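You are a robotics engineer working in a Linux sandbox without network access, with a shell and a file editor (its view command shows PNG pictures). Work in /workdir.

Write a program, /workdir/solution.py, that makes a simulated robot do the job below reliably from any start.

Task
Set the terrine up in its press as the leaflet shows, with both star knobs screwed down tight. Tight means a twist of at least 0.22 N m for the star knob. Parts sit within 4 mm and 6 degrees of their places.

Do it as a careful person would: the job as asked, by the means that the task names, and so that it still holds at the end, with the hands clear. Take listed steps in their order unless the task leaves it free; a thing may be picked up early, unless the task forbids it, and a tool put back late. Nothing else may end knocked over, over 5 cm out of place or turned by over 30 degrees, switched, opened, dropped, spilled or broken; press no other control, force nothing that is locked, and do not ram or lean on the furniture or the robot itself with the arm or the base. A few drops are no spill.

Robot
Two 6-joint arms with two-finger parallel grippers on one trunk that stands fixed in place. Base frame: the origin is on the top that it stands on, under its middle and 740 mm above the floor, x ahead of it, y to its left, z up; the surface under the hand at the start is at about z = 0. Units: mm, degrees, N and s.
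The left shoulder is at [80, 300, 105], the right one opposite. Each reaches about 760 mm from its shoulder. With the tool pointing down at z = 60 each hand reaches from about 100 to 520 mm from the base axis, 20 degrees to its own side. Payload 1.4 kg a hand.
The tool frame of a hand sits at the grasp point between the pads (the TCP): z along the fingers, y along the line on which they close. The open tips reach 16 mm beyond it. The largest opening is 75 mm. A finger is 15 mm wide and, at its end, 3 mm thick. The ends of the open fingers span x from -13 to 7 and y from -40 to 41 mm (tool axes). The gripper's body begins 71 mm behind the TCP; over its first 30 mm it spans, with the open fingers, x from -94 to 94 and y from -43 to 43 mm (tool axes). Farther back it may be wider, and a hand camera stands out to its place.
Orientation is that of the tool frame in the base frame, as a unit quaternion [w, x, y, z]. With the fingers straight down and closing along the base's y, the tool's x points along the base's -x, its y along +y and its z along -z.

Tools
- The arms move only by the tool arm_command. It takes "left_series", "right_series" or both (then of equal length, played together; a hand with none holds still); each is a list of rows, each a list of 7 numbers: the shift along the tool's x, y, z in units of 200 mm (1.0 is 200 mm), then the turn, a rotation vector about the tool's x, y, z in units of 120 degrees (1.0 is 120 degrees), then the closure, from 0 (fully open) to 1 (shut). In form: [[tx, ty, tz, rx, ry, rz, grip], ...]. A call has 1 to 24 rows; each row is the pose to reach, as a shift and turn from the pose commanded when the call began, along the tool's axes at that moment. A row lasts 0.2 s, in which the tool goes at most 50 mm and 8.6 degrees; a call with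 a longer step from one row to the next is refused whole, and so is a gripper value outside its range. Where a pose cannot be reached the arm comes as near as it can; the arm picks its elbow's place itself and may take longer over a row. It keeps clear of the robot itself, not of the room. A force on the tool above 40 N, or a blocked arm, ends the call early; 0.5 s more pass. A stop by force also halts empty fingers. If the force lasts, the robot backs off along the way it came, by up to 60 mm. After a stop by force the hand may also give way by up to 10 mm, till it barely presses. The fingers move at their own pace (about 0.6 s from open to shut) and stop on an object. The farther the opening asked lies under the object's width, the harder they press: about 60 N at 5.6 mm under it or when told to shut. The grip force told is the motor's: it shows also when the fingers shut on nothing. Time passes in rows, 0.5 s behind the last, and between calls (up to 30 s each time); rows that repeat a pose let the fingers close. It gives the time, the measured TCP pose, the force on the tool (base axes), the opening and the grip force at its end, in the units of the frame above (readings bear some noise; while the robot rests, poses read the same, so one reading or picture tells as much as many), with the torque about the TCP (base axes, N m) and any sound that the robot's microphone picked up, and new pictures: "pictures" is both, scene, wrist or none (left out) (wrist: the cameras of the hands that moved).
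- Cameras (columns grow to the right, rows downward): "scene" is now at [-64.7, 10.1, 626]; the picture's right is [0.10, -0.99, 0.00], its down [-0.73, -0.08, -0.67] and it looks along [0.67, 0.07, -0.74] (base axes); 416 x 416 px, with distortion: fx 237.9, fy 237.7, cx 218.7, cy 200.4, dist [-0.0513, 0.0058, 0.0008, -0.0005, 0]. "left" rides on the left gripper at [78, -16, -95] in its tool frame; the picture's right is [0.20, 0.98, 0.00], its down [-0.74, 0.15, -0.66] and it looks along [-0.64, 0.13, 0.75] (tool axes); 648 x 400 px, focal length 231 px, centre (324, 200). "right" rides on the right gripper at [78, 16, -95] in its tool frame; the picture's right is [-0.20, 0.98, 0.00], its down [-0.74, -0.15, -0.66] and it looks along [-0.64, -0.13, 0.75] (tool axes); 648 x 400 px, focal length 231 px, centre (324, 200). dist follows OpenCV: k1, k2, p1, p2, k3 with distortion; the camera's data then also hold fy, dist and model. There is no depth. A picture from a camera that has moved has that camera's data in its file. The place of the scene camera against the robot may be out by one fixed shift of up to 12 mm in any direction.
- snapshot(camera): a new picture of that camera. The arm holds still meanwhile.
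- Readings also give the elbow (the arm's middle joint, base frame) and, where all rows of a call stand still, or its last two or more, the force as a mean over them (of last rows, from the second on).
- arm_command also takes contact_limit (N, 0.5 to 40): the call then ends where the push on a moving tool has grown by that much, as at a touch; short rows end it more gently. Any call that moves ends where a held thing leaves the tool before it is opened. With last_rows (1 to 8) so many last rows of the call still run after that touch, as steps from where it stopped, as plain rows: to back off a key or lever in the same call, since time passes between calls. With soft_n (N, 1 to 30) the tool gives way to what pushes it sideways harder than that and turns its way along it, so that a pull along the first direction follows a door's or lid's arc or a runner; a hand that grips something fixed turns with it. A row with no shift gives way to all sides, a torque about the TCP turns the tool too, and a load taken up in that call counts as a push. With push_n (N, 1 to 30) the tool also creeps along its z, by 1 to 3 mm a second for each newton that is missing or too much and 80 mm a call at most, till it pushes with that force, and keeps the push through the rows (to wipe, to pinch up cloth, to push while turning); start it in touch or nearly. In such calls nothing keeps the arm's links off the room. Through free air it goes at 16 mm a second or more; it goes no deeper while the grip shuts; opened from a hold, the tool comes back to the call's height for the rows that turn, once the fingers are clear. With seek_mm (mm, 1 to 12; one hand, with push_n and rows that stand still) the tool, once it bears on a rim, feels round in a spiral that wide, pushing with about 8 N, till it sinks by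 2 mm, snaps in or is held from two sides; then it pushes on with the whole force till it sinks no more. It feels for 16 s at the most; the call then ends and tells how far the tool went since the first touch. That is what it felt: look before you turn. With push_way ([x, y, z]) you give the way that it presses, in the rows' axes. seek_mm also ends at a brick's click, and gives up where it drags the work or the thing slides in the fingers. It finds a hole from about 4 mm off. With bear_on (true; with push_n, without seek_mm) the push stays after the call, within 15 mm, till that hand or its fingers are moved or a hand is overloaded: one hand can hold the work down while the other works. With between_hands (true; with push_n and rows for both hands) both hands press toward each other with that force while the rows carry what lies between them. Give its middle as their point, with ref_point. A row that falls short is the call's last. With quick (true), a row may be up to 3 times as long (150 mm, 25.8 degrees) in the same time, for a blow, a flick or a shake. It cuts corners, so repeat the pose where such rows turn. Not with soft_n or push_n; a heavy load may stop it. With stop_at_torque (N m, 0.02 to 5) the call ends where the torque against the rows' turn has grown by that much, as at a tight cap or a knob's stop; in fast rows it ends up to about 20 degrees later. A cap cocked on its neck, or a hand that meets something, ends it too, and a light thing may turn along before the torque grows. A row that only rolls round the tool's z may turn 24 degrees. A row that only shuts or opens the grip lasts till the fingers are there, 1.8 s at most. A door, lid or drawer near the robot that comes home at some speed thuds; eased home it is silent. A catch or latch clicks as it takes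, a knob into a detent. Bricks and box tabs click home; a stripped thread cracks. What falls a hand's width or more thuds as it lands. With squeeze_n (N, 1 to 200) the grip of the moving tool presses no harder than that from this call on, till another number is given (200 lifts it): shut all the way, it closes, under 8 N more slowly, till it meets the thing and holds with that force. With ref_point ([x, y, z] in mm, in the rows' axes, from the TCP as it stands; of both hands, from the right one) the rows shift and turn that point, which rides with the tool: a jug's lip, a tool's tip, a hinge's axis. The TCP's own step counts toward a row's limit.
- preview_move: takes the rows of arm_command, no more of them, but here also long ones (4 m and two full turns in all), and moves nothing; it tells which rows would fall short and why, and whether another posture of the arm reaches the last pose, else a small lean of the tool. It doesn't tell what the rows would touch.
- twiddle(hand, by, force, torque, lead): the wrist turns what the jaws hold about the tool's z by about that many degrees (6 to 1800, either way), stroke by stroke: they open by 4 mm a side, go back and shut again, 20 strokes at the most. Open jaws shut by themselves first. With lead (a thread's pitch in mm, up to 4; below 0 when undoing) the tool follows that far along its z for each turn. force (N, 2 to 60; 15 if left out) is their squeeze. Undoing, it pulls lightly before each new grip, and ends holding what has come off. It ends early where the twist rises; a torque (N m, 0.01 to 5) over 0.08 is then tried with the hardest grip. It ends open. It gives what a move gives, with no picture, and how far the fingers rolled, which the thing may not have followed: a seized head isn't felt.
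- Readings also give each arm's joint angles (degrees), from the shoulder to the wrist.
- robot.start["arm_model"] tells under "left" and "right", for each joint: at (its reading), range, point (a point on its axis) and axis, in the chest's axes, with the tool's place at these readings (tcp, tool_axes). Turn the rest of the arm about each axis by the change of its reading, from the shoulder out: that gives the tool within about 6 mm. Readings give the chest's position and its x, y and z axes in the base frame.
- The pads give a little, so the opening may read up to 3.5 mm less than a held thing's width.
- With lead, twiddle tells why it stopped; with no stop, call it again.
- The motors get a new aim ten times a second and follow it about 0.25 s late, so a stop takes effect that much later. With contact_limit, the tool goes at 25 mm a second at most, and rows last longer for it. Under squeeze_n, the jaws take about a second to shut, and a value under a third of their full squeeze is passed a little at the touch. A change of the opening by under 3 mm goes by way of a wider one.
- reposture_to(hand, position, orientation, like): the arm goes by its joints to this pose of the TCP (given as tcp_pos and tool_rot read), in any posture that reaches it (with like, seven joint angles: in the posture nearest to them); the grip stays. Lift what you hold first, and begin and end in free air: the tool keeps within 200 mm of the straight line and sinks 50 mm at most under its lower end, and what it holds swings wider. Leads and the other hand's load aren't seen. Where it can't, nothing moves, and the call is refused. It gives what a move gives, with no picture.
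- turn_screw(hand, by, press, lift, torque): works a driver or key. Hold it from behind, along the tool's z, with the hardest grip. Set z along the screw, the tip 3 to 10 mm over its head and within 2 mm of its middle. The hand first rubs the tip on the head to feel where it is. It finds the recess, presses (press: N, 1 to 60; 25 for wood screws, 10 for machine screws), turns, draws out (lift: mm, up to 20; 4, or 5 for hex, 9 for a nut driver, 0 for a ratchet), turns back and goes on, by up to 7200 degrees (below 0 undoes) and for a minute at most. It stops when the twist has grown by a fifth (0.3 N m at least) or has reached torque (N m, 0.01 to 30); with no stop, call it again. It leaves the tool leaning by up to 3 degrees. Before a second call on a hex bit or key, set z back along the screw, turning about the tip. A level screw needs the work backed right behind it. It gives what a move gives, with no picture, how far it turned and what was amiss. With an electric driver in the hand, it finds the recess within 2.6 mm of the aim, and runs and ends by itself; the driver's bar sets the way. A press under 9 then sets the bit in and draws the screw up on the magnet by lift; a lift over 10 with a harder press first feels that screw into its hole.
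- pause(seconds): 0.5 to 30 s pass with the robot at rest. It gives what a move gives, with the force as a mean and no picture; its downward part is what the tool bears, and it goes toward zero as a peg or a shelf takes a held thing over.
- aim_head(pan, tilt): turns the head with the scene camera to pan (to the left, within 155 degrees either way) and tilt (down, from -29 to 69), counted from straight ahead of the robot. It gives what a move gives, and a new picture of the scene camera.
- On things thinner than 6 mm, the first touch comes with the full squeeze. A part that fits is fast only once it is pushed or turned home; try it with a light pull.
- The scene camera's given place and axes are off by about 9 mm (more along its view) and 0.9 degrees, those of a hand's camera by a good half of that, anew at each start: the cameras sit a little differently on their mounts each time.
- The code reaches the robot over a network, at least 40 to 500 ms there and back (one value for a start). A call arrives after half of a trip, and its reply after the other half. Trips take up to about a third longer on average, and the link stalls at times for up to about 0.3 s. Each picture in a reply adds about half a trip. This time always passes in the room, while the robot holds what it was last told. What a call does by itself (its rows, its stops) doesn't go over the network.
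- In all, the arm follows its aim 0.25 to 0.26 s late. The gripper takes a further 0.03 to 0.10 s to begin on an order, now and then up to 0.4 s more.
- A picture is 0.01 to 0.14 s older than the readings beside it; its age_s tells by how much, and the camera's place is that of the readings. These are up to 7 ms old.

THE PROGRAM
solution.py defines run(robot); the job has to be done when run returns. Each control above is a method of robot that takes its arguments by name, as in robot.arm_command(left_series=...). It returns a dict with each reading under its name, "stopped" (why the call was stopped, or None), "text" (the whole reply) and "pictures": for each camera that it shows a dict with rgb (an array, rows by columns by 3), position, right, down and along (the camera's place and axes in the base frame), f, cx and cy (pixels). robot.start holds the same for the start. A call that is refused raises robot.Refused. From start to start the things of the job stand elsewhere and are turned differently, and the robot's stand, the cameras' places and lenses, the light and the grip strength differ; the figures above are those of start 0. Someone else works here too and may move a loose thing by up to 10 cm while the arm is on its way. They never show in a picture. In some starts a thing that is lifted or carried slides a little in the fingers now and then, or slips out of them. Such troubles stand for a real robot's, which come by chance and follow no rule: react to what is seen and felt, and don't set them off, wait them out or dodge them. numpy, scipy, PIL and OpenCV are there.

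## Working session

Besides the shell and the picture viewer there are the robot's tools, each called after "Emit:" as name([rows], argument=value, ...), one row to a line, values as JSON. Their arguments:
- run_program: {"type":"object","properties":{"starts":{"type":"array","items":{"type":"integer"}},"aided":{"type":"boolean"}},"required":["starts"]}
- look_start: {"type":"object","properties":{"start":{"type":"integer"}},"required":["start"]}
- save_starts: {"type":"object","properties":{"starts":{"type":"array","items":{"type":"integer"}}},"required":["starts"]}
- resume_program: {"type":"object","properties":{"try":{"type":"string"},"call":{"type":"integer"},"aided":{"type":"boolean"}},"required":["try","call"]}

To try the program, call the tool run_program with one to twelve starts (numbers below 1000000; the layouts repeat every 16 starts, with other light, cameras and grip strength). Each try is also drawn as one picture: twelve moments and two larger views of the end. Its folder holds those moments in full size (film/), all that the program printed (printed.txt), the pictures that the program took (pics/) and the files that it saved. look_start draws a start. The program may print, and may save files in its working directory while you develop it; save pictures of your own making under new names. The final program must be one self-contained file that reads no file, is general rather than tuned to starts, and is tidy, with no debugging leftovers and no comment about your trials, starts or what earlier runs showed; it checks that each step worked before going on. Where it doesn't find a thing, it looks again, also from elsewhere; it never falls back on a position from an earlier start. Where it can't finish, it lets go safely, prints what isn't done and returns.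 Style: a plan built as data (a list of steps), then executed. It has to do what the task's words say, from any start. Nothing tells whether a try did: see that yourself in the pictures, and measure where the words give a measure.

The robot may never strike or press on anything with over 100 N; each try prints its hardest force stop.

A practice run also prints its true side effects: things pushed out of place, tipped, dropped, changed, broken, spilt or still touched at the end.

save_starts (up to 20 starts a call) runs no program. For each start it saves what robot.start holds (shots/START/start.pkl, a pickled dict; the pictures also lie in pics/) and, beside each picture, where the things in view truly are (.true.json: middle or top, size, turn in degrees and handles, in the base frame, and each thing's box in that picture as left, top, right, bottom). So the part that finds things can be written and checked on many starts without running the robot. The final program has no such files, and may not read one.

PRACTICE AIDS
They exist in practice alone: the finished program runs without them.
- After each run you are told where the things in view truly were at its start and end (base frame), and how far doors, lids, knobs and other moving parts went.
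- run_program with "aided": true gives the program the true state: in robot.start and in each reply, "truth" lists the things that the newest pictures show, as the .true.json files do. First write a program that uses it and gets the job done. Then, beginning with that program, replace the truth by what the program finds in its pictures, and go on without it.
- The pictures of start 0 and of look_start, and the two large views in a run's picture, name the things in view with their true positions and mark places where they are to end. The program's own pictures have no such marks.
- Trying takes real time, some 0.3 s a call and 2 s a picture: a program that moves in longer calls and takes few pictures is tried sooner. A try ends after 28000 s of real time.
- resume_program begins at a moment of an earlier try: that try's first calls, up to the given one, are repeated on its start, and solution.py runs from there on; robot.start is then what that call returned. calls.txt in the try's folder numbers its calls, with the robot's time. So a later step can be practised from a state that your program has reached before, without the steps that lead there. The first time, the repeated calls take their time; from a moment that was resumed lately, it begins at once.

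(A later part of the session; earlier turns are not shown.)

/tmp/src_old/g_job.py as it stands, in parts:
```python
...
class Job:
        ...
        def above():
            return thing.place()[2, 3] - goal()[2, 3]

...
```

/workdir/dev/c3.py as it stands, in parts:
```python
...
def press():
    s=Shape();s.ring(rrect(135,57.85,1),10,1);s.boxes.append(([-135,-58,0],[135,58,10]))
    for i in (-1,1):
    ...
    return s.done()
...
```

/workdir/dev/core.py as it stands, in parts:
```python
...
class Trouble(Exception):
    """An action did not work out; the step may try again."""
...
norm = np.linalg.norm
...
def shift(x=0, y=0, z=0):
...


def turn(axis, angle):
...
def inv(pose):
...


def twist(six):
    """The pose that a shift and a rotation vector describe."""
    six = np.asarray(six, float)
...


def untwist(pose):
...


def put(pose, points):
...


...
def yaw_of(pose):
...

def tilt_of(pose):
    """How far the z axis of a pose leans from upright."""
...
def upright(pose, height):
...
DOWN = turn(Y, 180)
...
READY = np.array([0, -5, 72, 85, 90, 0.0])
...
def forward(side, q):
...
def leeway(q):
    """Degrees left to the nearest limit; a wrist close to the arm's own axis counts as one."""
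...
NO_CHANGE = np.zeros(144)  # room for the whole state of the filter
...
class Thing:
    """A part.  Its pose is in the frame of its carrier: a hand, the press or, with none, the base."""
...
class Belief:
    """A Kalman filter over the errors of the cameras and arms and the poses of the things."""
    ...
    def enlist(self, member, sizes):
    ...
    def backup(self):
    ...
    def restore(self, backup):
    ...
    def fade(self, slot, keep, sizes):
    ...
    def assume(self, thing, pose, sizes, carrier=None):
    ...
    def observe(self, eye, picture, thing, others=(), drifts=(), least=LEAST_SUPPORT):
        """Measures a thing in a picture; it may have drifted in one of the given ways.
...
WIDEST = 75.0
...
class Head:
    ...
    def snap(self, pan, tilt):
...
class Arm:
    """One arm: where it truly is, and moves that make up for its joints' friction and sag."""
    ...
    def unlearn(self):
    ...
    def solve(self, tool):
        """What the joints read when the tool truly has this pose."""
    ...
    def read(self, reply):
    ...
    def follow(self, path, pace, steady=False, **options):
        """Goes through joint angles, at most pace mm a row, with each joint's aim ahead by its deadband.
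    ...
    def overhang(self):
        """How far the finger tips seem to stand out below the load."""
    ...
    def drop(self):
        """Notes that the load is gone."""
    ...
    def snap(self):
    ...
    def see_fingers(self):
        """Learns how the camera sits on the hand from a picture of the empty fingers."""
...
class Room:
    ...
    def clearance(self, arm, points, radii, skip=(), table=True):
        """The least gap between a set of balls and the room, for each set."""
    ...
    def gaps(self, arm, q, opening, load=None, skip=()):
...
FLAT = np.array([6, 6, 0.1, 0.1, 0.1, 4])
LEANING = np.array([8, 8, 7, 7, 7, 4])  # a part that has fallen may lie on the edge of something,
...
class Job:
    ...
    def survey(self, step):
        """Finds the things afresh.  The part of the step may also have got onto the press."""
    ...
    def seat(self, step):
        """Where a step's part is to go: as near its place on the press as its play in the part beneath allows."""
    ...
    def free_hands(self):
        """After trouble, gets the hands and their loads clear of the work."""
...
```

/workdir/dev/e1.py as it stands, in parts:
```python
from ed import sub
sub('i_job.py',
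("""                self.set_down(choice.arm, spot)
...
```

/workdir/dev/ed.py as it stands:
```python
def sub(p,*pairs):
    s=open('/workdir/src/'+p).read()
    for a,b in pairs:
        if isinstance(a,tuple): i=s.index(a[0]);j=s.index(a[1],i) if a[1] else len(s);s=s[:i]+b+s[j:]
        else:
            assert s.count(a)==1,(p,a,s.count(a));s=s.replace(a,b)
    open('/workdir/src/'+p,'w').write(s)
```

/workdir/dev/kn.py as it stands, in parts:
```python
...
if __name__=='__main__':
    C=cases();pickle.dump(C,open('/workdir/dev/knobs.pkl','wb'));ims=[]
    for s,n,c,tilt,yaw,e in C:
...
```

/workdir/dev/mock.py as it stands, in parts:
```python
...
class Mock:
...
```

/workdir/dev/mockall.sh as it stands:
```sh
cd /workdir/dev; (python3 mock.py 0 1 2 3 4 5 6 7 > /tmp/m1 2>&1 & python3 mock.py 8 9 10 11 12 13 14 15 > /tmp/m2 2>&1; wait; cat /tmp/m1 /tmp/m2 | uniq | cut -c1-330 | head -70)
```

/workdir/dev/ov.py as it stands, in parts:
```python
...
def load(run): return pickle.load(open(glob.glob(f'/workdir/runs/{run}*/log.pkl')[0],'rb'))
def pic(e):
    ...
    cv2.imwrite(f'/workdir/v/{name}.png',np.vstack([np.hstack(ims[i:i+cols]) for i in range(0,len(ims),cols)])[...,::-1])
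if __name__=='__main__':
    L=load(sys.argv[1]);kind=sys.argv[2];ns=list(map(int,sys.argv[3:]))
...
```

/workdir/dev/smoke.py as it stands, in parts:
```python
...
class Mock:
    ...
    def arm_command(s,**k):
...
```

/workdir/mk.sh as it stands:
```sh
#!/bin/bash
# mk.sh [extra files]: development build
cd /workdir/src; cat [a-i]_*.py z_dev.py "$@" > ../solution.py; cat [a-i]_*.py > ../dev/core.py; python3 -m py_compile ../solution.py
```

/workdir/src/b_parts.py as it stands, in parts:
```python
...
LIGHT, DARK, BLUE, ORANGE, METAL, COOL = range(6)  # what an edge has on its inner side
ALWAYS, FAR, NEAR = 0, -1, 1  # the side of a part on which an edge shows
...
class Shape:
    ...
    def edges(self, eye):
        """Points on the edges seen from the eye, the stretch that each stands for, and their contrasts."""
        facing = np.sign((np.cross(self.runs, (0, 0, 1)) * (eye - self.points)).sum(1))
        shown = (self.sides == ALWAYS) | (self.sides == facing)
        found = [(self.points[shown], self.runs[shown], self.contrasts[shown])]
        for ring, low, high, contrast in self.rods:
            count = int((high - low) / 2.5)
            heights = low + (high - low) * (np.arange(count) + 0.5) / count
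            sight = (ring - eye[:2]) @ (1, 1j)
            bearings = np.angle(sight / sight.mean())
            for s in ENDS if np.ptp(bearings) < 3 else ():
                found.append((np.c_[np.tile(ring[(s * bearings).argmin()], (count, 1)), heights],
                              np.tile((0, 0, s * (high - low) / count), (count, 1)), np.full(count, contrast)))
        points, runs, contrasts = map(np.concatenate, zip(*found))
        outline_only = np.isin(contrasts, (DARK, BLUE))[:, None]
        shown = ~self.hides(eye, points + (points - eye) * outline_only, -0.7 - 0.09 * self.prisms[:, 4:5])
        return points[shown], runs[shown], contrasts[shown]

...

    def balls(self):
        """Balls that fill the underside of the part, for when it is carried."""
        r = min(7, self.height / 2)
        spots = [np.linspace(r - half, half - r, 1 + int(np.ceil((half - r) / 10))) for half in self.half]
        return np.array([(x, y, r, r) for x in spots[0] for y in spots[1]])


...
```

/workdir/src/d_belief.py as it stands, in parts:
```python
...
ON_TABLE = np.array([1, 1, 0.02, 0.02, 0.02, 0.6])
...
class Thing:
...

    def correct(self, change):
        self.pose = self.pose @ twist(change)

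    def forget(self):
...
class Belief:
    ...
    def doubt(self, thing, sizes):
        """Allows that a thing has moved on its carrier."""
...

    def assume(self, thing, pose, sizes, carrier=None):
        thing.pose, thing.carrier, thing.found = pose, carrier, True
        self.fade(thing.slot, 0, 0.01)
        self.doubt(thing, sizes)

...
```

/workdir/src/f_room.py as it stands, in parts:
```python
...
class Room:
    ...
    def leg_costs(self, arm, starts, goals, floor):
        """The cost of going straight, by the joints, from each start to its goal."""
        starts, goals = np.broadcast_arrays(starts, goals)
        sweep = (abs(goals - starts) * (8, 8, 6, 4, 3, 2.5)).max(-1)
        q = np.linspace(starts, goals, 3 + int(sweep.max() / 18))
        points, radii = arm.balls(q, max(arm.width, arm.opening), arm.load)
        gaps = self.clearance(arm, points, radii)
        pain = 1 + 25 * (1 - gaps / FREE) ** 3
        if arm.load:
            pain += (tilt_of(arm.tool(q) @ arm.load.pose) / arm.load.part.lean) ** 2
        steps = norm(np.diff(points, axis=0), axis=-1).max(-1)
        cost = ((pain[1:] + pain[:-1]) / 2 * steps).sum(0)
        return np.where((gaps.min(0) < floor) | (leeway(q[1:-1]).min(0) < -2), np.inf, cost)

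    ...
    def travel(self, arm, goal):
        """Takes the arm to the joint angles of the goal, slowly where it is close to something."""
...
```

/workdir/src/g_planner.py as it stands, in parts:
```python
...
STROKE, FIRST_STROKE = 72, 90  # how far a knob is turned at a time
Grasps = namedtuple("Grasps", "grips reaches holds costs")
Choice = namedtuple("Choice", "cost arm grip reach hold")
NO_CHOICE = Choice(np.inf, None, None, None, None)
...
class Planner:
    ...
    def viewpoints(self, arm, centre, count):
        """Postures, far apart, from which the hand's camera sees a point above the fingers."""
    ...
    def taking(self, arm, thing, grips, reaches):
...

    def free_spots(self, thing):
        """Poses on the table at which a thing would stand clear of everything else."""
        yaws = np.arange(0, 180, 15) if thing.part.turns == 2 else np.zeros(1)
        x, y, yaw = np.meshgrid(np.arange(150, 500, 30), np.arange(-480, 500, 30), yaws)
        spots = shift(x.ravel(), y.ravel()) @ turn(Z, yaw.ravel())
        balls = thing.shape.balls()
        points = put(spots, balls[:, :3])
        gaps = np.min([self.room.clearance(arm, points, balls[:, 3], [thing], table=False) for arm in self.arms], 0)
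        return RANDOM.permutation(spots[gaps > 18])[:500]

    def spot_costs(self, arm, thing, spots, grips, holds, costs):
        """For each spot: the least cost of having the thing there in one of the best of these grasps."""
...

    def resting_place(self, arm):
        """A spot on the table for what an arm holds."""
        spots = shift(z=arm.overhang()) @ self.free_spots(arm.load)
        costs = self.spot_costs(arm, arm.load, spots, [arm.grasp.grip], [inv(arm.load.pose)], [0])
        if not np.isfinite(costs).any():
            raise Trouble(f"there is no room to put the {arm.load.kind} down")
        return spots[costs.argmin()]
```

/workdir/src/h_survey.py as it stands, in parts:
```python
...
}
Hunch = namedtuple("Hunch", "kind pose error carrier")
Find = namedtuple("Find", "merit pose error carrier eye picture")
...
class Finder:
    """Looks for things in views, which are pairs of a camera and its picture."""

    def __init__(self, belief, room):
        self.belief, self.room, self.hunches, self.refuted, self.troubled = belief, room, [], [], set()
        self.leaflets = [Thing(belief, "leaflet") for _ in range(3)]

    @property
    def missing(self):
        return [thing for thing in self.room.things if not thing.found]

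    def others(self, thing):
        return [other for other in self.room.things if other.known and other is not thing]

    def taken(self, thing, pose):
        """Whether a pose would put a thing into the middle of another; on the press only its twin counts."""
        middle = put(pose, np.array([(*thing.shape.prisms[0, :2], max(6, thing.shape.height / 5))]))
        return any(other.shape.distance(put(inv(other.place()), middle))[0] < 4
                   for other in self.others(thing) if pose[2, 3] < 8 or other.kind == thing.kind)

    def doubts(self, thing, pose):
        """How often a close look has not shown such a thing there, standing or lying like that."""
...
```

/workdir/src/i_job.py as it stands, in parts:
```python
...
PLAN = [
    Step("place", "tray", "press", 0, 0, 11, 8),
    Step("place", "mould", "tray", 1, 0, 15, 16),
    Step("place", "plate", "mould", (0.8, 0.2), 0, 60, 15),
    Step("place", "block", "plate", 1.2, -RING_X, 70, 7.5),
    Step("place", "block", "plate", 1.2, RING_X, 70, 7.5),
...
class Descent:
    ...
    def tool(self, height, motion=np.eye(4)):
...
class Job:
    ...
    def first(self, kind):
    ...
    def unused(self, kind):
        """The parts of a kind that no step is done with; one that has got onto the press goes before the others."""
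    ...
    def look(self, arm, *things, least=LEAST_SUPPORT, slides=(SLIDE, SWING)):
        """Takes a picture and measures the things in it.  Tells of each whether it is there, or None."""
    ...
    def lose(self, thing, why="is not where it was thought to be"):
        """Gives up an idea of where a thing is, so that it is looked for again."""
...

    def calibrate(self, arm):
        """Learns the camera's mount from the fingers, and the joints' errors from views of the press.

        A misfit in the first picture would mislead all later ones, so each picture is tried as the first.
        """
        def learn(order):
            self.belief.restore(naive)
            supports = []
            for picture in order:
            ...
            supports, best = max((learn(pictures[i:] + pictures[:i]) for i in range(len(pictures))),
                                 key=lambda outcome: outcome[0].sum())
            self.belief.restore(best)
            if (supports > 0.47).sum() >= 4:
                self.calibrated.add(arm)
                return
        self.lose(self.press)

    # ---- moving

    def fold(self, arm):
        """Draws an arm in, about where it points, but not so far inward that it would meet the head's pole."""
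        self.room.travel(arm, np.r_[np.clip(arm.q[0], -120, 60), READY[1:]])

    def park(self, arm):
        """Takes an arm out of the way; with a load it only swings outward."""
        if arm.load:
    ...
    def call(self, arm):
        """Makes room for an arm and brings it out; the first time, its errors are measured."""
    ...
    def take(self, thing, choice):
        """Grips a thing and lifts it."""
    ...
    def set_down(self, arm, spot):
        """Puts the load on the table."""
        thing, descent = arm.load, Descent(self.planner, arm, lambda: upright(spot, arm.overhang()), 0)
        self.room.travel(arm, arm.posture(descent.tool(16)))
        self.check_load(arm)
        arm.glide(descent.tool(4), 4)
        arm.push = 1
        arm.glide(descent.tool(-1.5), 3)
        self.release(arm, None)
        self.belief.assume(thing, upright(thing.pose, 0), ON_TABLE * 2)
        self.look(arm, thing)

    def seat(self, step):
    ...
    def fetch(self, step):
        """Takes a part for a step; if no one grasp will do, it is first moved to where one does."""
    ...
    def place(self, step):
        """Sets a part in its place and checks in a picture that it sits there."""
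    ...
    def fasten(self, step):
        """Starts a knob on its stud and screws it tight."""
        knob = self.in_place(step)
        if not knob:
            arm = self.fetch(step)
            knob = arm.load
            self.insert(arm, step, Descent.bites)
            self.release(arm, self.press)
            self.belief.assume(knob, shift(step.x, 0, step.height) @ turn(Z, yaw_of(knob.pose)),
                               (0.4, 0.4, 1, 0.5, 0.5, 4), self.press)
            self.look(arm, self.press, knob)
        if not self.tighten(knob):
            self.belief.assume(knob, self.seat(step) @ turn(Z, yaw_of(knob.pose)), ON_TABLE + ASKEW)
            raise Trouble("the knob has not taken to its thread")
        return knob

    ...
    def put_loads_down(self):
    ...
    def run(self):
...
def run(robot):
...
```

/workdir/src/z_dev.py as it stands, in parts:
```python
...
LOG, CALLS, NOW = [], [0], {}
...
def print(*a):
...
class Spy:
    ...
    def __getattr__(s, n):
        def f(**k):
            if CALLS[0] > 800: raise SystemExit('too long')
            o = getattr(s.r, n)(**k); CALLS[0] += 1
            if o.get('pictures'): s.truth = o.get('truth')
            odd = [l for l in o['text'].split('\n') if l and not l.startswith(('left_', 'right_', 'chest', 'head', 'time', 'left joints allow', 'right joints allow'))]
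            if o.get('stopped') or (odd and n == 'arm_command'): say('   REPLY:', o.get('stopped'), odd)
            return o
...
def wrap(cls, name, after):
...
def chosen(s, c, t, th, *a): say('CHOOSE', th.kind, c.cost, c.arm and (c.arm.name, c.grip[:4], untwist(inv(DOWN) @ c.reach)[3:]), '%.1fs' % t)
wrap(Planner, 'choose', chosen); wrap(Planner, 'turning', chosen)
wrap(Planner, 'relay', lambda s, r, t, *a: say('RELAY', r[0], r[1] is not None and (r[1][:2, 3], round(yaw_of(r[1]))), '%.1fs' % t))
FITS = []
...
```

View /workdir/v/a.png

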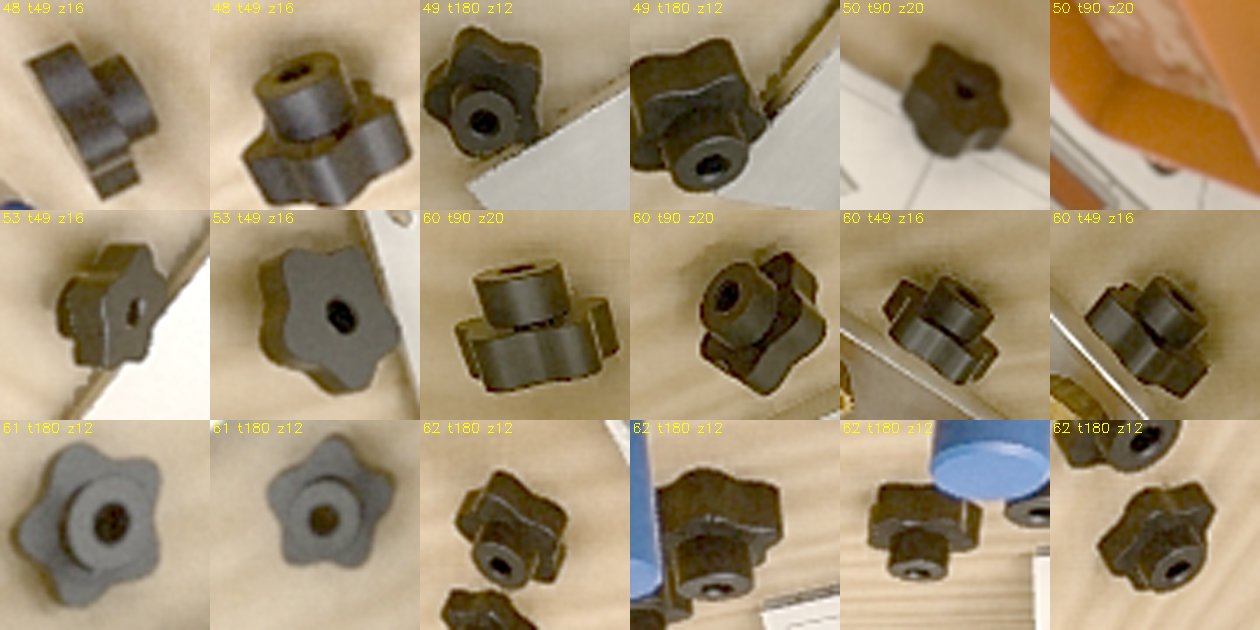

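```bash
cd /workdir; cp -r src old/src_024b; ./py - <<'E'
from ed import sub
sub('b_parts.py',
("""        shown = (self.sides == ALWAYS) | (self.sides == facing)
        found = [(self.points[shown], self.runs[shown], self.contrasts[shown])]
""","""        above = np.where((eye[2] < self.points[:, 2]) & (self.contrasts == DARK), -1, 1)
        shown = (self.sides == ALWAYS) | (self.sides == facing * above)
        found = [(self.points[shown], (self.runs * above[:, None])[shown], self.contrasts[shown])]
"""))
E
./mk.sh; cat > dev/k5.py <<'E'
from ov import *
import time,itertools
def lying(shape,tilt):
    pose=turn(Y,tilt)@shift(z=-shape.height/2)
    return shift(z=-put(pose,shape.points)[:,2].min())@pose
class Eye:
    def __init__(s,b): s.errors=np.zeros(6);s.slot=b.enlist(s,np.array([1.5,1.5,1.5,0.3,0.3,0.3]));s.b=b
    def correct(s,c): s.errors+=c
    def camera(s,p,change=NO_CHANGE): return p.cam@twist(s.errors+change[...,s.slot])
    def wobble(s): s.errors*=0;s.b.fade(s.slot,0,np.array([1.5,1.5,1.5,0.3,0.3,0.3]))
def classify(c,E,rng):
    b=Belief();eye=Eye(b);th=Thing(b,'knob');P=[]
    for e in E: p=pic(e);p.cam=e['camera'];P.append(p)
    spot=shift(*(c[:2]+rng.normal(size=2)*5));before=b.backup();out=[]
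    for tilt,yaw,err in [(0,0,FLAT),(0,0,LEANING),(180,0,FLAT),(180,0,LEANING)]+[(t,y,FLAT*(1,1,20,20,20,5)) for t in (49,90) for y in range(0,360,45)]:
        b.restore(before);b.assume(th,spot@turn(Z,yaw)@lying(th.shape,tilt),err);b.covariance[th.slot[5],th.slot[5]]+=24**2
        S=[]
        for p in P: b.observe(eye,p,th);S.append(th.support);eye.wobble()
        out.append((np.mean(S),tilt,err is LEANING,tilt_of(th.pose),put(th.pose,np.array([[0,0,12]]))[0]-c))
    return out
def report(tag,tilt,out):
    best=max(out,key=lambda o:o[0]);by={t:max(o[0] for o in out if o[1]==t) for t in (0,49,90,180)}
    print(tag,'true',tilt,'->',best[1],'%.0f'%best[3],best[4].round(),' '.join('%d:%.2f'%kv for kv in by.items()),'flat0 %.2f'%out[0][0],'' if abs(best[3]-tilt)<15 else '  WRONG',flush=True)
if __name__=='__main__':
    C=pickle.load(open('/workdir/dev/knobs.pkl','rb'));rng=np.random.default_rng(0);t0=time.process_time()
    for a,b in zip(C[::2],C[1::2]): report((a[0],a[1]),a[3],classify(a[2],[a[5],b[5]],rng))
    print(time.process_time()-t0)
E
./py dev/k5.py
```

```text
(48, 92) true 160 -> 180 163 [ 0.  0. -2.] 0:0.55 49:0.49 90:0.60 180:0.84 flat0 0.50 
(48, 96) true 49 -> 49 49 [ 2. -2.  1.] 0:0.37 49:0.81 90:0.40 180:0.41 flat0 0.35 
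(49, 110) true 180 -> 180 178 [ -3. -13.  -1.] 0:0.64 49:0.54 90:0.52 180:0.86 flat0 0.49 
(50, 74) true 90 -> 180 177 [  9.   1. -10.] 0:0.43 49:0.40 90:0.50 180:0.53 flat0 0.39   WRONG
(50, 78) true 180 -> 180 180 [ 7. -5. -0.] 0:0.49 49:0.42 90:0.48 180:0.72 flat0 0.43 
(52, 59) true 180 -> 180 179 [ 6. -0.  1.] 0:0.63 49:0.47 90:0.56 180:0.93 flat0 0.60 
(52, 63) true 165 -> 180 166 [3. 0. 1.] 0:0.59 49:0.46 90:0.56 180:0.87 flat0 0.42 
(53, 66) true 49 -> 49 50 [ 0. -2. -0.] 0:0.42 49:0.73 90:0.46 180:0.49 flat0 0.42 
(55, 93) true 162 -> 180 164 [ 3. -6. -2.] 0:0.45 49:0.42 90:0.47 180:0.79 flat0 0.45 
(55, 97) true 180 -> 180 179 [ 2. -6. -2.] 0:0.48 49:0.41 90:0.48 180:0.73 flat0 0.44 
(56, 73) true 180 -> 180 179 [-1. -8. -2.] 0:0.69 49:0.50 90:0.64 180:0.88 flat0 0.67 
(56, 77) true 180 -> 180 180 [-0. -4. -0.] 0:0.75 49:0.59 90:0.55 180:0.90 flat0 0.72 
(57, 61) true 180 -> 180 179 [-0. -5. -2.] 0:0.52 49:0.49 90:0.52 180:0.76 flat0 0.48 
(58, 83) true 180 -> 180 178 [  8. -12.  -6.] 0:0.68 49:0.59 90:0.59 180:0.83 flat0 0.66 
(58, 87) true 180 -> 180 180 [8. 1. 1.] 0:0.65 49:0.51 90:0.56 180:0.93 flat0 0.64 
(60, 108) true 90 -> 90 91 [1. 2. 0.] 0:0.41 49:0.48 90:0.90 180:0.45 flat0 0.36 
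(60, 112) true 49 -> 49 51 [ 1. -2.  1.] 0:0.49 49:0.92 90:0.54 180:0.51 flat0 0.48 
(61, 104) true 180 -> 180 180 [ 0. -3. -0.] 0:0.76 49:0.57 90:0.40 180:0.87 flat0 0.76 
(62, 110) true 180 -> 180 180 [  3. -10.  -0.] 0:0.52 49:0.49 90:0.50 180:0.82 flat0 0.48 
(62, 114) true 180 -> 180 180 [  7. -10.  -0.] 0:0.52 49:0.45 90:0.49 180:0.88 flat0 0.50 
58.768223684000006
```

```bash
cd /workdir; ./py - <<'E'
from ed import sub
sub('b_parts.py',
("""    def balls(self):
""",'''    def lying(self, tilt):
        """The pose in which the part, tilted so far, touches the table with its middle above the origin."""
        pose = turn(Y, tilt) @ shift(z=-self.height / 2)
        return shift(z=-put(pose, np.vstack([self.points, self.corners]))[:, 2].min()) @ pose

    def balls(self):
'''))
sub('d_belief.py',
("""    def correct(self, change):
        self.pose = self.pose @ twist(change)
""","""    @property
    def middle(self):
        return self.place() @ shift(z=self.shape.height / 2)

    def correct(self, change):
        self.pose = self.pose @ twist(change)
"""),
("""    def assume(self, thing, pose, sizes, carrier=None):
        thing.pose, thing.carrier, thing.found = pose, carrier, True
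        self.fade(thing.slot, 0, 0.01)
""",'''    def assume(self, thing, pose, sizes, carrier=None, spin=0):
        """Starts afresh from a pose, give or take the sizes and a spin about the thing's own axis."""
        thing.pose, thing.carrier, thing.found = pose, carrier, True
        self.fade(thing.slot, 0, 0.01 + spin * np.eye(6)[5])
'''))
sub('f_room.py',
("""            pain += (tilt_of(arm.tool(q) @ arm.load.pose) / arm.load.part.lean) ** 2
""","""            pain += np.minimum(tilt_of(arm.tool(q) @ arm.load.pose) / arm.load.part.lean, 4) ** 2
"""))
sub('g_planner.py',
("""Grasps = namedtuple(""","""ROLLED = (0, 15, 49, 90, 100, 180)  # the tilts at which a round part is let go: it comes to rest without a fall
TILT_COST = 0.6  # of each degree that is then left to turn it upright
Grasps = namedtuple("""),
("""    def free_spots(self, thing):
        \"\"\"Poses on the table at which a thing would stand clear of everything else.\"\"\"
        yaws = np.arange(0, 180, 15) if thing.part.turns == 2 else np.zeros(1)
        x, y, yaw = np.meshgrid(np.arange(150, 500, 30), np.arange(-480, 500, 30), yaws)
""",'''    def rolling(self, knob):
        """The best way to take a fallen knob: across its star, and from as near its top as the table allows."""
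        spins, tilts = np.array(list(product(range(0, 72, 9), range(-180, 180, 6)))).T
        holds = shift(z=15) @ turn(Z, spins) @ turn(Y, tilts) @ DOWN @ shift(1, 0, -10)
        grip, best = knob.part.grips[0], NO_CHOICE
        for arm in self.arms:
            cost, ways = self.taking(arm, knob, [grip] * len(holds), holds)
            cost += TILT_COST * abs(tilts) + 40 * abs((knob.place() @ ways @ holds)[:, 2, 1]) + 3 * arm.parked
            i = cost.argmin()
            if cost[i] < best.cost:
                best = Choice(cost[i], arm, grip, ways[i] @ holds[i], ways[i] @ holds[i])
        return best

    def free_spots(self, thing):
        """Poses on the table at which a thing would stand clear of everything else."""
        x, y, yaw = np.meshgrid(np.arange(150, 500, 30), np.arange(-480, 500, 30), np.arange(0, 360, 15))
'''),
(("    def resting_place",None),'''    def resting_place(self, arm):
        """A pose on the table for what an arm holds, as nearly upright as the grasp allows."""
        thing, hold = arm.load, inv(arm.load.pose)
        spots = self.free_spots(thing)
        if thing.part.turns > 2:
            level = turn(Z, -np.degrees(np.arctan2(-hold[1, 2], -hold[0, 2])))
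            spots = np.vstack([spots @ thing.shape.lying(-tilt) @ level for tilt in ROLLED])
        costs = self.spot_costs(arm, thing, shift(z=arm.overhang()) @ spots, [arm.grasp.grip], [hold], [0])
        if not np.isfinite(costs).any():
            raise Trouble(f"there is no room to put the {thing.kind} down")
        return spots[(costs + TILT_COST * tilt_of(spots)).argmin()]
'''))
sub('h_survey.py',
("""Hunch = namedtuple(""","""# How a knob may come to rest when it is dropped: its tilt, its direction and how far these may be out.
KNOB_RESTS = ([(tilt, 0, error) for tilt in (0, 180) for error in (FLAT, LEANING)]
              + [(tilt, yaw, np.array([7, 7, 2, 2, 2, 20])) for tilt in (49, 90) for yaw in range(0, 360, 45)])
Hunch = namedtuple("""))
sub('i_job.py',
(("    def calibrate(self, arm):","    # ---- moving"),'''    def study(self, arm, thing, pictures):
        """Measures a thing in pictures from different postures.  Returns its supports and the belief then."""
        supports = []
        for picture in pictures:
            self.belief.observe(arm, picture, thing, self.finder.others(thing))
            supports.append(thing.support)
            arm.wobble(0)
        return np.array(supports), self.belief.backup()

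    def examine(self, knob):
        """Finds out, from three sides, how a loose knob lies."""
        def learn(tilt, yaw, error):
            self.belief.restore(naive)
            self.belief.assume(knob, shift(x, y) @ turn(Z, yaw) @ knob.shape.lying(tilt), error, spin=24)
            supports, belief = self.study(arm, knob, pictures)
            return supports.sum() - 0.015 * error[Z], supports, belief

        x, y, z = knob.middle[:3, 3]
        arm, pictures = max(self.arms, key=lambda arm: arm.side * y - 200 * arm.parked), []
        self.call(arm)
        for q in self.planner.viewpoints(arm, (x, y, z), 3):
            self.room.travel(arm, q)
            pictures.append(arm.snap())
        naive = self.belief.backup()
        _, supports, best = max((learn(*rest) for rest in KNOB_RESTS), key=lambda outcome: outcome[0])
        self.belief.restore(best)
        if not (supports > knob.part.match).any():
            self.lose(knob)

    def calibrate(self, arm):
        """Learns the camera's mount from the fingers, and the joints' errors from views of the press.

        A misfit in the first picture would mislead all later ones, so each picture is tried as the first.
        """
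        def learn(order):
            self.belief.restore(naive)
            return self.study(arm, self.press, order)

        pictures = []
        arm.unlearn()
        self.belief.doubt(self.press, ON_TABLE)
        for q in self.planner.viewpoints(arm, self.press.place()[:3, 3] + (0, 0, 30), 7):
            self.room.travel(arm, q)
            if not pictures:
                arm.see_fingers()
                naive = self.belief.backup()
            pictures.append(arm.snap())
            supports, best = max((learn(pictures[i:] + pictures[:i]) for i in range(len(pictures))),
                                 key=lambda outcome: outcome[0].sum())
            self.belief.restore(best)
            if (supports > 0.47).sum() >= 4:
                self.calibrated.add(arm)
                return
        self.lose(self.press)

'''),
("lambda: upright(spot, arm.overhang()), 0)","lambda: shift(z=arm.overhang()) @ spot, 0)"),
("self.belief.assume(thing, upright(thing.pose, 0), ON_TABLE * 2)\n        self.look(arm, thing)\n",
'''self.belief.assume(thing, upright(thing.middle, 0), ON_TABLE * 2)
        if tilt_of(spot) < 30:
            self.look(arm, thing)

    def stand_up(self, knob):
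        """Makes sure that a knob stands on its hub.  If it has fallen over, it is rolled back a part at a time."""
        for _ in range(5):
            self.examine(knob)
            if tilt_of(knob.place()) < 30:
                return
            choice = self.planner.rolling(knob)
            if choice.arm:
                self.take(knob, choice)
                self.put_loads_down()
        raise Trouble("the knob has fallen over and cannot be stood up")
'''),
("""        if not knob:
            arm = self.fetch(step)
""","""        if not knob:
            for loose in self.unused(step.kind):
                if step.kind in self.finder.troubled and loose.middle[2, 3] < 45:
                    self.stand_up(loose)
            arm = self.fetch(step)
"""))
E
./mk.sh; cat > dev/t10.py <<'E'
from mock import *
import sys
core.PLAN[:]=core.PLAN[:]
TRUE={}
def examine(s,k):
    s.call(max(s.arms,key=lambda a:a.side*k.middle[1,3]))
    t=TRUE.setdefault(k,np.random.choice([180,180,90,49]))
    s.belief.assume(k,shift(*k.middle[:2,3])@turn(Z,np.random.uniform(0,360))@k.shape.lying(t)@turn(Z,np.random.uniform(0,72)),ON_TABLE);print('EX',t,end=' ')
Job.examine=examine
def sd(s,r,arm,spot):
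    pass
_sd=Job.set_down
def set_down(s,arm,spot):
    k=arm.load;t=round(tilt_of(spot));print('put %d (hold %d, tool %d)'%(t,tilt_of(k.pose@DOWN),tilt_of(spot@inv(k.pose)@DOWN)),end=' ');TRUE[k]={0:0,15:0,49:49,90:90,100:90,180:180}.get(t,0);_sd(s,arm,spot)
Job.set_down=set_down
_f=Job.fasten
def fasten(s,step): s.finder.troubled.add('knob');print('\n   ',end='');return _f(s,step)
Job.fasten=fasten
np.random.seed(1)
for i in map(int,sys.argv[1:]):
    r=Mock(i);j=r.job=Job(r);j.i=i;t=time.time()
    try: j.run()
    except Exception: print(traceback.format_exc()[-700:])
    print('cpu %.0f'%(time.time()-t))
E
(./py dev/t10.py 0 1 2 3 4 5 6 7 > /tmp/a1 2>&1 & ./py dev/t10.py 8 9 10 11 12 13 14 15 > /tmp/a2 2>&1; wait; cat /tmp/a1 /tmp/a2 | grep -v "^tray" | cut -c1-420)
```

```text
   EX 180 knob r 95/144 | put 100 (hold 144, tool 44) EX 90 knob r 61/90 | put 49 (hold 89, tool 40) EX 49 knob l 16/12 | put 0 (hold 11, tool 11) EX 0 EX 90 knob l 41/54 | put 15 (hold 54, tool 39) EX 0 knob l 13/18 | turn l 7/18 | 
   EX 0 knob l 34/42 | turn l 20/36 | The terrine is in its press and both knobs are tight.
cpu 14
   EX 180 knob r 96/144 | put 100 (hold 144, tool 44) EX 90 knob r 41/54 | put 15 (hold 53, tool 38) EX 0 EX 180 knob r 95/144 | put 100 (hold 144, tool 44) EX 90 knob r 40/60 | put 15 (hold 60, tool 45) EX 0 knob r 14/18 | turn r 8/18 | 
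   EX 0 knob r 17/24 | turn r 11/24 | The terrine is in its press and both knobs are tight.
cpu 16
   EX 180 knob l 96/144 | put 100 (hold 143, tool 43) EX 90 knob l 66/84 | put 49 (hold 83, tool 34) EX 49 knob l 40/54 | put 15 (hold 54, tool 39) EX 0 EX 180 knob r 95/144 | put 100 (hold 143, tool 43) EX 90 knob l 55/60 | put 15 (hold 60, tool 45) EX 0 knob l 13/18 | turn l 7/18 | 
   EX 0 knob r 22/24 | turn r 7/18 | The terrine is in its press and both knobs are tight.
cpu 14
   EX 49 knob r 11/6 | put 0 (hold 5, tool 5) EX 0 EX 180 knob r 95/144 | put 100 (hold 143, tool 43) EX 90 knob l 37/42 | put 0 (hold 42, tool 42) EX 0 knob r 31/42 | turn r 20/36 | 
   EX 0 knob l 20/24 | turn l 11/24 | The terrine is in its press and both knobs are tight.
cpu 13
   EX 49 knob r 12/6 | put 0 (hold 6, tool 6) EX 0 EX 49 knob r 10/6 | put 0 (hold 6, tool 6) EX 0 knob r 25/36 | turn l 15/18 | 
   EX 0 knob r 13/18 | turn r 7/18 | The terrine is in its press and both knobs are tight.
cpu 13
   EX 180 knob l 95/144 | put 100 (hold 144, tool 44) EX 90 knob r 36/42 | put 0 (hold 42, tool 42) EX 0 EX 180 knob r 95/144 | put 100 (hold 144, tool 44) EX 90 knob r 35/42 | put 0 (hold 42, tool 42) EX 0 knob r 19/24 | turn r 11/24 | 
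   EX 0 knob l 14/18 | turn l 8/18 | The terrine is in its press and both knobs are tight.
cpu 18
   EX 180 knob l 95/144 | put 100 (hold 144, tool 44) EX 90 knob r 54/78 | put 49 (hold 77, tool 28) EX 49 knob r 21/24 | put 0 (hold 23, tool 23) EX 0 EX 180 knob r 95/144 | put 100 (hold 144, tool 44) EX 90 knob r 34/42 | put 0 (hold 41, tool 41) EX 0 knob l 15/18 | turn l 7/18 | 
   EX 0 knob r 16/24 | turn r 8/18 | The terrine is in its press and both knobs are tight.
cpu 15
   EX 180 knob l 95/144 | put 100 (hold 143, tool 43) EX 90 knob l 36/42 | put 0 (hold 42, tool 42) EX 0 EX 49 knob l 13/6 | put 0 (hold 6, tool 6) EX 0 knob r 17/24 | turn r 11/24 | 
   EX 0 knob l 20/24 | turn l 9/18 | The terrine is in its press and both knobs are tight.
cpu 12
   EX 180 knob r 95/144 | put 100 (hold 144, tool 44) EX 90 knob l 35/42 | put 0 (hold 42, tool 42) EX 0 EX 180 knob r 97/144 | put 100 (hold 143, tool 43) EX 90 knob r 34/42 | put 0 (hold 42, tool 42) EX 0 knob l 33/42 | turn l 19/36 | 
   EX 0 knob r 25/36 | turn l 14/18 | The terrine is in its press and both knobs are tight.
cpu 13
   EX 180 knob r 95/144 | put 100 (hold 143, tool 43) EX 90 knob r 38/42 | put 0 (hold 42, tool 42) EX 0 EX 180 knob r 95/144 | put 100 (hold 143, tool 43) EX 90 knob r 57/84 | put 49 (hold 83, tool 34) EX 49 knob r 12/6 | put 0 (hold 6, tool 6) EX 0 knob l 16/18 | turn l 7/18 | 
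   EX 0 knob r 13/18 | turn r 7/18 | The terrine is in its press and both knobs are tight.
cpu 16
   EX 180 knob r 95/144 | put 100 (hold 143, tool 43) EX 90 knob r 35/42 | put 0 (hold 41, tool 41) EX 0 EX 180 knob l 95/144 | put 100 (hold 144, tool 44) EX 90 knob l 32/42 | put 0 (hold 42, tool 42) EX 0 knob r 16/18 | turn r 7/18 | 
   EX 0 knob r 23/24 | turn r 8/18 | The terrine is in its press and both knobs are tight.
cpu 17
   EX 49 knob r 42/48 | put 15 (hold 47, tool 32) EX 0 EX 180 knob r 95/144 | put 100 (hold 144, tool 44) EX 90 knob r 35/42 | put 0 (hold 42, tool 42) EX 0 knob r 17/24 | turn r 11/24 | 
   EX 0 knob r 12/18 | turn r 6/18 | The terrine is in its press and both knobs are tight.
cpu 12
   EX 49 knob r 22/18 | put 0 (hold 18, tool 18) EX 0 EX 49 knob r 38/54 | put 15 (hold 54, tool 39) EX 0 knob l 16/18 | turn l 7/18 | 
   EX 0 knob r 17/24 | turn r 10/18 | The terrine is in its press and both knobs are tight.
cpu 11
   EX 180 knob r 95/144 | put 100 (hold 143, tool 43) EX 90 knob r 33/42 | put 0 (hold 41, tool 41) EX 0 EX 180 knob r 95/144 | put 100 (hold 143, tool 43) EX 90 knob r 34/42 | put 0 (hold 42, tool 42) EX 0 knob r 14/18 | turn r 8/18 | 
   EX 0 knob r 12/18 | turn r 6/18 | The terrine is in its press and both knobs are tight.
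cpu 16
   EX 180 knob r 95/144 | put 100 (hold 144, tool 44) EX 90 knob r 35/42 | put 0 (hold 41, tool 41) EX 0 EX 180 knob r 95/144 | put 100 (hold 144, tool 44) EX 90 knob r 32/42 | put 0 (hold 42, tool 42) EX 0 knob r 16/24 | turn r 10/18 | 
   EX 0 knob l 24/30 | turn l 9/18 | The terrine is in its press and both knobs are tight.
cpu 12
   EX 49 knob r 10/6 | put 0 (hold 6, tool 6) EX 0 EX 180 knob r 95/144 | put 100 (hold 144, tool 44) EX 90 knob r 59/72 | put 49 (hold 71, tool 22) EX 49 knob r 26/30 | put 0 (hold 29, tool 29) EX 0 knob r 16/18 | turn r 7/18 | 
   EX 0 knob r 13/18 | turn r 7/18 | The terrine is in its press and both knobs are tight.
cpu 17
```

```bash
cd /workdir; cat > src/y_stress3.txt <<'E'


# ---- stress: each knob is dropped once in passing; sometimes the tray or the plate is dropped over the press
def toss(s, arm, step, rng):
    thing = arm.load
    for k in range(6000):
        here = thing.place(); a = rng.uniform(0, 6.28); way = np.array([np.cos(a), np.sin(a)])
        if step.kind == 'knob':
            pose = shift(*(here[:2, 3] + rng.normal(size=2) * (40 + k / 30)), rng.uniform(60, 150)) @ turn(Z, yaw_of(here) + rng.normal() * 20) @ turn(X, rng.normal() * 5) @ turn(Y, rng.normal() * 5); far = 75
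            free = 170 < pose[0, 3] < 480 and abs(pose[1, 3]) < 380 and s.room.clearance(arm, np.array([[*(pose[:2, 3] + way * 30), 15]]), np.zeros(1), [thing], table=False) > 44
        else:
            pose = s.seat(step) @ shift(rng.normal() * 25, rng.normal() * 12, rng.uniform(110, 160) - step.height) @ turn(Z, 180 * rng.integers(2) + rng.normal() * 8) @ turn(Y, rng.normal() * 5); far = 15; free = True
        path = shift(*(way[:, None] * np.linspace(-far, far, 7))) @ pose
        q = arm.solve(path @ inv(thing.pose))
        if free and leeway(q).min() > 3 and s.room.gaps(arm, q, WIDEST, thing).min() > (20 if far > 20 else 8): break
    else: return say('STRESS none')
    s.room.travel(arm, q[0])
    rows = untwist(inv(forward(arm.side, arm.aim)) @ forward(arm.side, q[1:] + arm.aim - q[0])) / np.repeat([200, 120], 3)
    rows = np.c_[rows, [1, 1, 0.2, 0.2, 0.2, 0.2]].tolist(); say('STRESS drop', step.kind, pose[:3, 3], 'tilt', tilt_of(pose))
    r = arm.robot.arm_command(**{arm.name + '_series': rows + rows[-1:]}); arm.read(r)
    arm.aim = arm.q if r['stopped'] else q[-1] + arm.aim - q[0]; arm.opening = arm.opened = 60; arm.drop()
    raise Trouble('stress drop')
_insert = Job.insert
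def insert(s, arm, step, test):
    if not hasattr(s, 'rng'):
        s.rng = np.random.default_rng(int(s.arms[0].q.sum() * 1e4) % 99991); s.todo = set(PLAN[6:]) | set([PLAN[0:1], PLAN[2:3], [], []][s.rng.integers(4)])
    if step in s.todo: s.todo.remove(step); toss(s, arm, step, s.rng)
    return _insert(s, arm, step, test)
Job.insert = insert
E
./py - <<'E'
from ed import sub
sub('z_dev.py',("CALLS[0] > 800","CALLS[0] > 900"),
("wrap(Planner, 'choose', chosen); wrap(Planner, 'turning', chosen)\n","""wrap(Planner, 'choose', chosen); wrap(Planner, 'turning', chosen); wrap(Planner, 'rolling', chosen)
wrap(Planner, 'resting_place', lambda s, r, t, arm: say('REST', r[:3, 3], 'tilt', tilt_of(r), 'tool', tilt_of(r @ inv(arm.load.pose) @ DOWN)))
_examine = Job.examine
def examine(s, knob):
    global say
    old, said = say, []; n = len(LOG); say = lambda *a: said.append(a) if a[0] == '   obs' and a[2] == 'knob' else old(*a)
    try: _examine(s, knob)
    finally:
        say = old; LOG[n:] = [e for e in LOG[n:] if e['kind'] != 'obs' or e['thing'] != 'knob']; sup = [float(a[4][1:5]) if a[4] else 0 for a in said]
        T = [t for t in s.head.robot.truth or [] if 'knob' in t['name']]; c = knob.middle[:3, 3]; t = min(T, key=lambda t: norm(c - t['centre']), default=None)
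        say('EXAMINE', c, 'tilt %.0f' % tilt_of(knob.place()), 'true', t and (t['centre'], t['tilt']), np.reshape(sup, (len(KNOB_RESTS), -1)).mean(1).round(2).tolist() if sup and len(sup) % len(KNOB_RESTS) == 0 else '')
Job.examine = examine
"""))
E
./mk.sh; cat dev/smoke.py | cut -c1-250; (timeout 500 ./py dev/smoke.py 2>&1 | tail -12 | cut -c1-200); bash dev/mockall.sh | grep -c "both knobs"
```

```text
# runs the built solution.py on a mock robot with stored head pictures and useless wrist pictures
import os;os.environ['OPENBLAS_NUM_THREADS']='1'
import sys,pickle,numpy as np,runpy
os.makedirs('/tmp/smoke',exist_ok=True);os.chdir('/tmp/smoke')
import importlib.util
sp=importlib.util.spec_from_file_location('sol','/workdir/solution.py');sol=importlib.util.module_from_spec(sp);sp.loader.exec_module(sol)
from scipy.spatial.transform import Rotation
S=pickle.load(open('/workdir/dev/scenes.pkl','rb'))['014_start0']
class Mock:
    class Refused(Exception): pass
    def __init__(s):
        s.start=pickle.load(open('/workdir/shots/0/start.pkl','rb'));s.o=dict(s.start);s.o.pop('pictures')
        s.M={h:sol.frame(Rotation.from_quat(np.roll(s.o[h+'_tool_rot'],-1)).as_matrix(),s.o[h+'_tcp_pos']) for h in sol.SIDES};s.n=0
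    def arm_command(s,**k):
        for h,side in sol.SIDES.items():
            if h+'_series' in k:
                R=np.array(k[h+'_series']);M=s.M[h]=s.M[h]@sol.twist(R[-1,:6]*np.repeat([200,120],3));q=sol.backward(side,M)
                s.o[h+'_tcp_pos']=M[:3,3];s.o[h+'_tool_rot']=np.roll(Rotation.from_matrix(M[:3,:3]).as_quat(),1);s.o[h+'_joint angles']=np.insert(q,2,0);s.o[h+'_gripper_width']=75*(1-R[-1,6])
        return dict(s.o,stopped=None,text='')
    def reposture_to(s,**k): return dict(s.o,stopped=None,text='')
    def aim_head(s,pan,tilt): return dict(s.o,text='',pictures={'scene':S[{32:0,-32:1}.get(pan,2)]['data']})
    def snapshot(s,camera):
        d=dict(s.start['pictures'][camera]);C=s.M[camera]@sol.lens(sol.SIDES[camera]);d.update(position=C[:3,3],right=C[:3,0],down=C[:3,1],along=C[:3,2]);return dict(text='',pictures={camera:d})
sol.TRIES=2
sol.run(Mock())
[50] Not done: place the tray, place the mould, place the plate, 
16
```

```bash
cd /workdir; ./mk.sh y_stress3.txt; sed -e 's/^sol.TRIES=2/sol.Job.calibrate=lambda s,arm:s.calibrated.add(arm)/' -e '/^sol.run(Mock())/d' dev/smoke.py > dev/smoke2.py; cat >> dev/smoke2.py <<'E'
import traceback
job=sol.NOW['job']=sol.Job(sol.Spy(Mock()))
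for arm in job.arms: arm.follow([np.r_[arm.q[0], sol.READY[1:]], sol.PARKED], 44)
job.survey(sol.PLAN[0]);k=job.first('knob')
try: job.stand_up(k)
except sol.Trouble as t: print('T',t)
job.survey(sol.PLAN[0])
job.look=lambda arm,*t,**k:[setattr(x,'support',1) or True for x in t];sol.Arm.holds=lambda s:True
for step in (sol.PLAN[0],sol.PLAN[2],sol.PLAN[6]):
    job.rng=np.random.default_rng(1);job.todo={step}
    try: arm=job.fetch(step);job.insert(arm,step,None)
    except sol.Trouble as t: print('T',t)
    job.free_hands();job.finder.troubled.add(step.kind);job.survey(step)
E
timeout 560 ./py dev/smoke2.py 2>&1 | tail; grep "EXAM\|STRESS" /tmp/smoke/say.txt | cut -c1-250
```

```text
T the knob is not where it was thought to be
T stress drop
T stress drop
T stress drop
[14] EXAMINE [415.6 -94.3  21.7] tilt 90 true None [0.22, 0.21, 0.26, 0.21, 0.3, 0.27, 0.24, 0.26, 0.23, 0.27, 0.27, 0.25, 0.34, 0.28, 0.27, 0.22, 0.23, 0.23, 0.26, 0.24]
[30] STRESS drop tray [377.5  31.1 159. ] tilt 9.58
[68] STRESS drop plate [547.9 247.9 117.6] tilt 1.53
[87] STRESS drop knob [ 391.5 -160.8   65.6] tilt 7.02
```

```bash
cd /workdir; ./py - <<'E'
from ed import sub
sub('i_job.py',
("""        self.belief.restore(best)
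        if not (supports > knob.part.match).any():
            self.lose(knob)
""","""        if not (supports > knob.part.match).any():
            self.belief.restore(naive)
            self.lose(knob)
        self.belief.restore(best)
"""))
E
./mk.sh y_stress3.txt; cp -r src old/src_025
```

```text
(no output)
```

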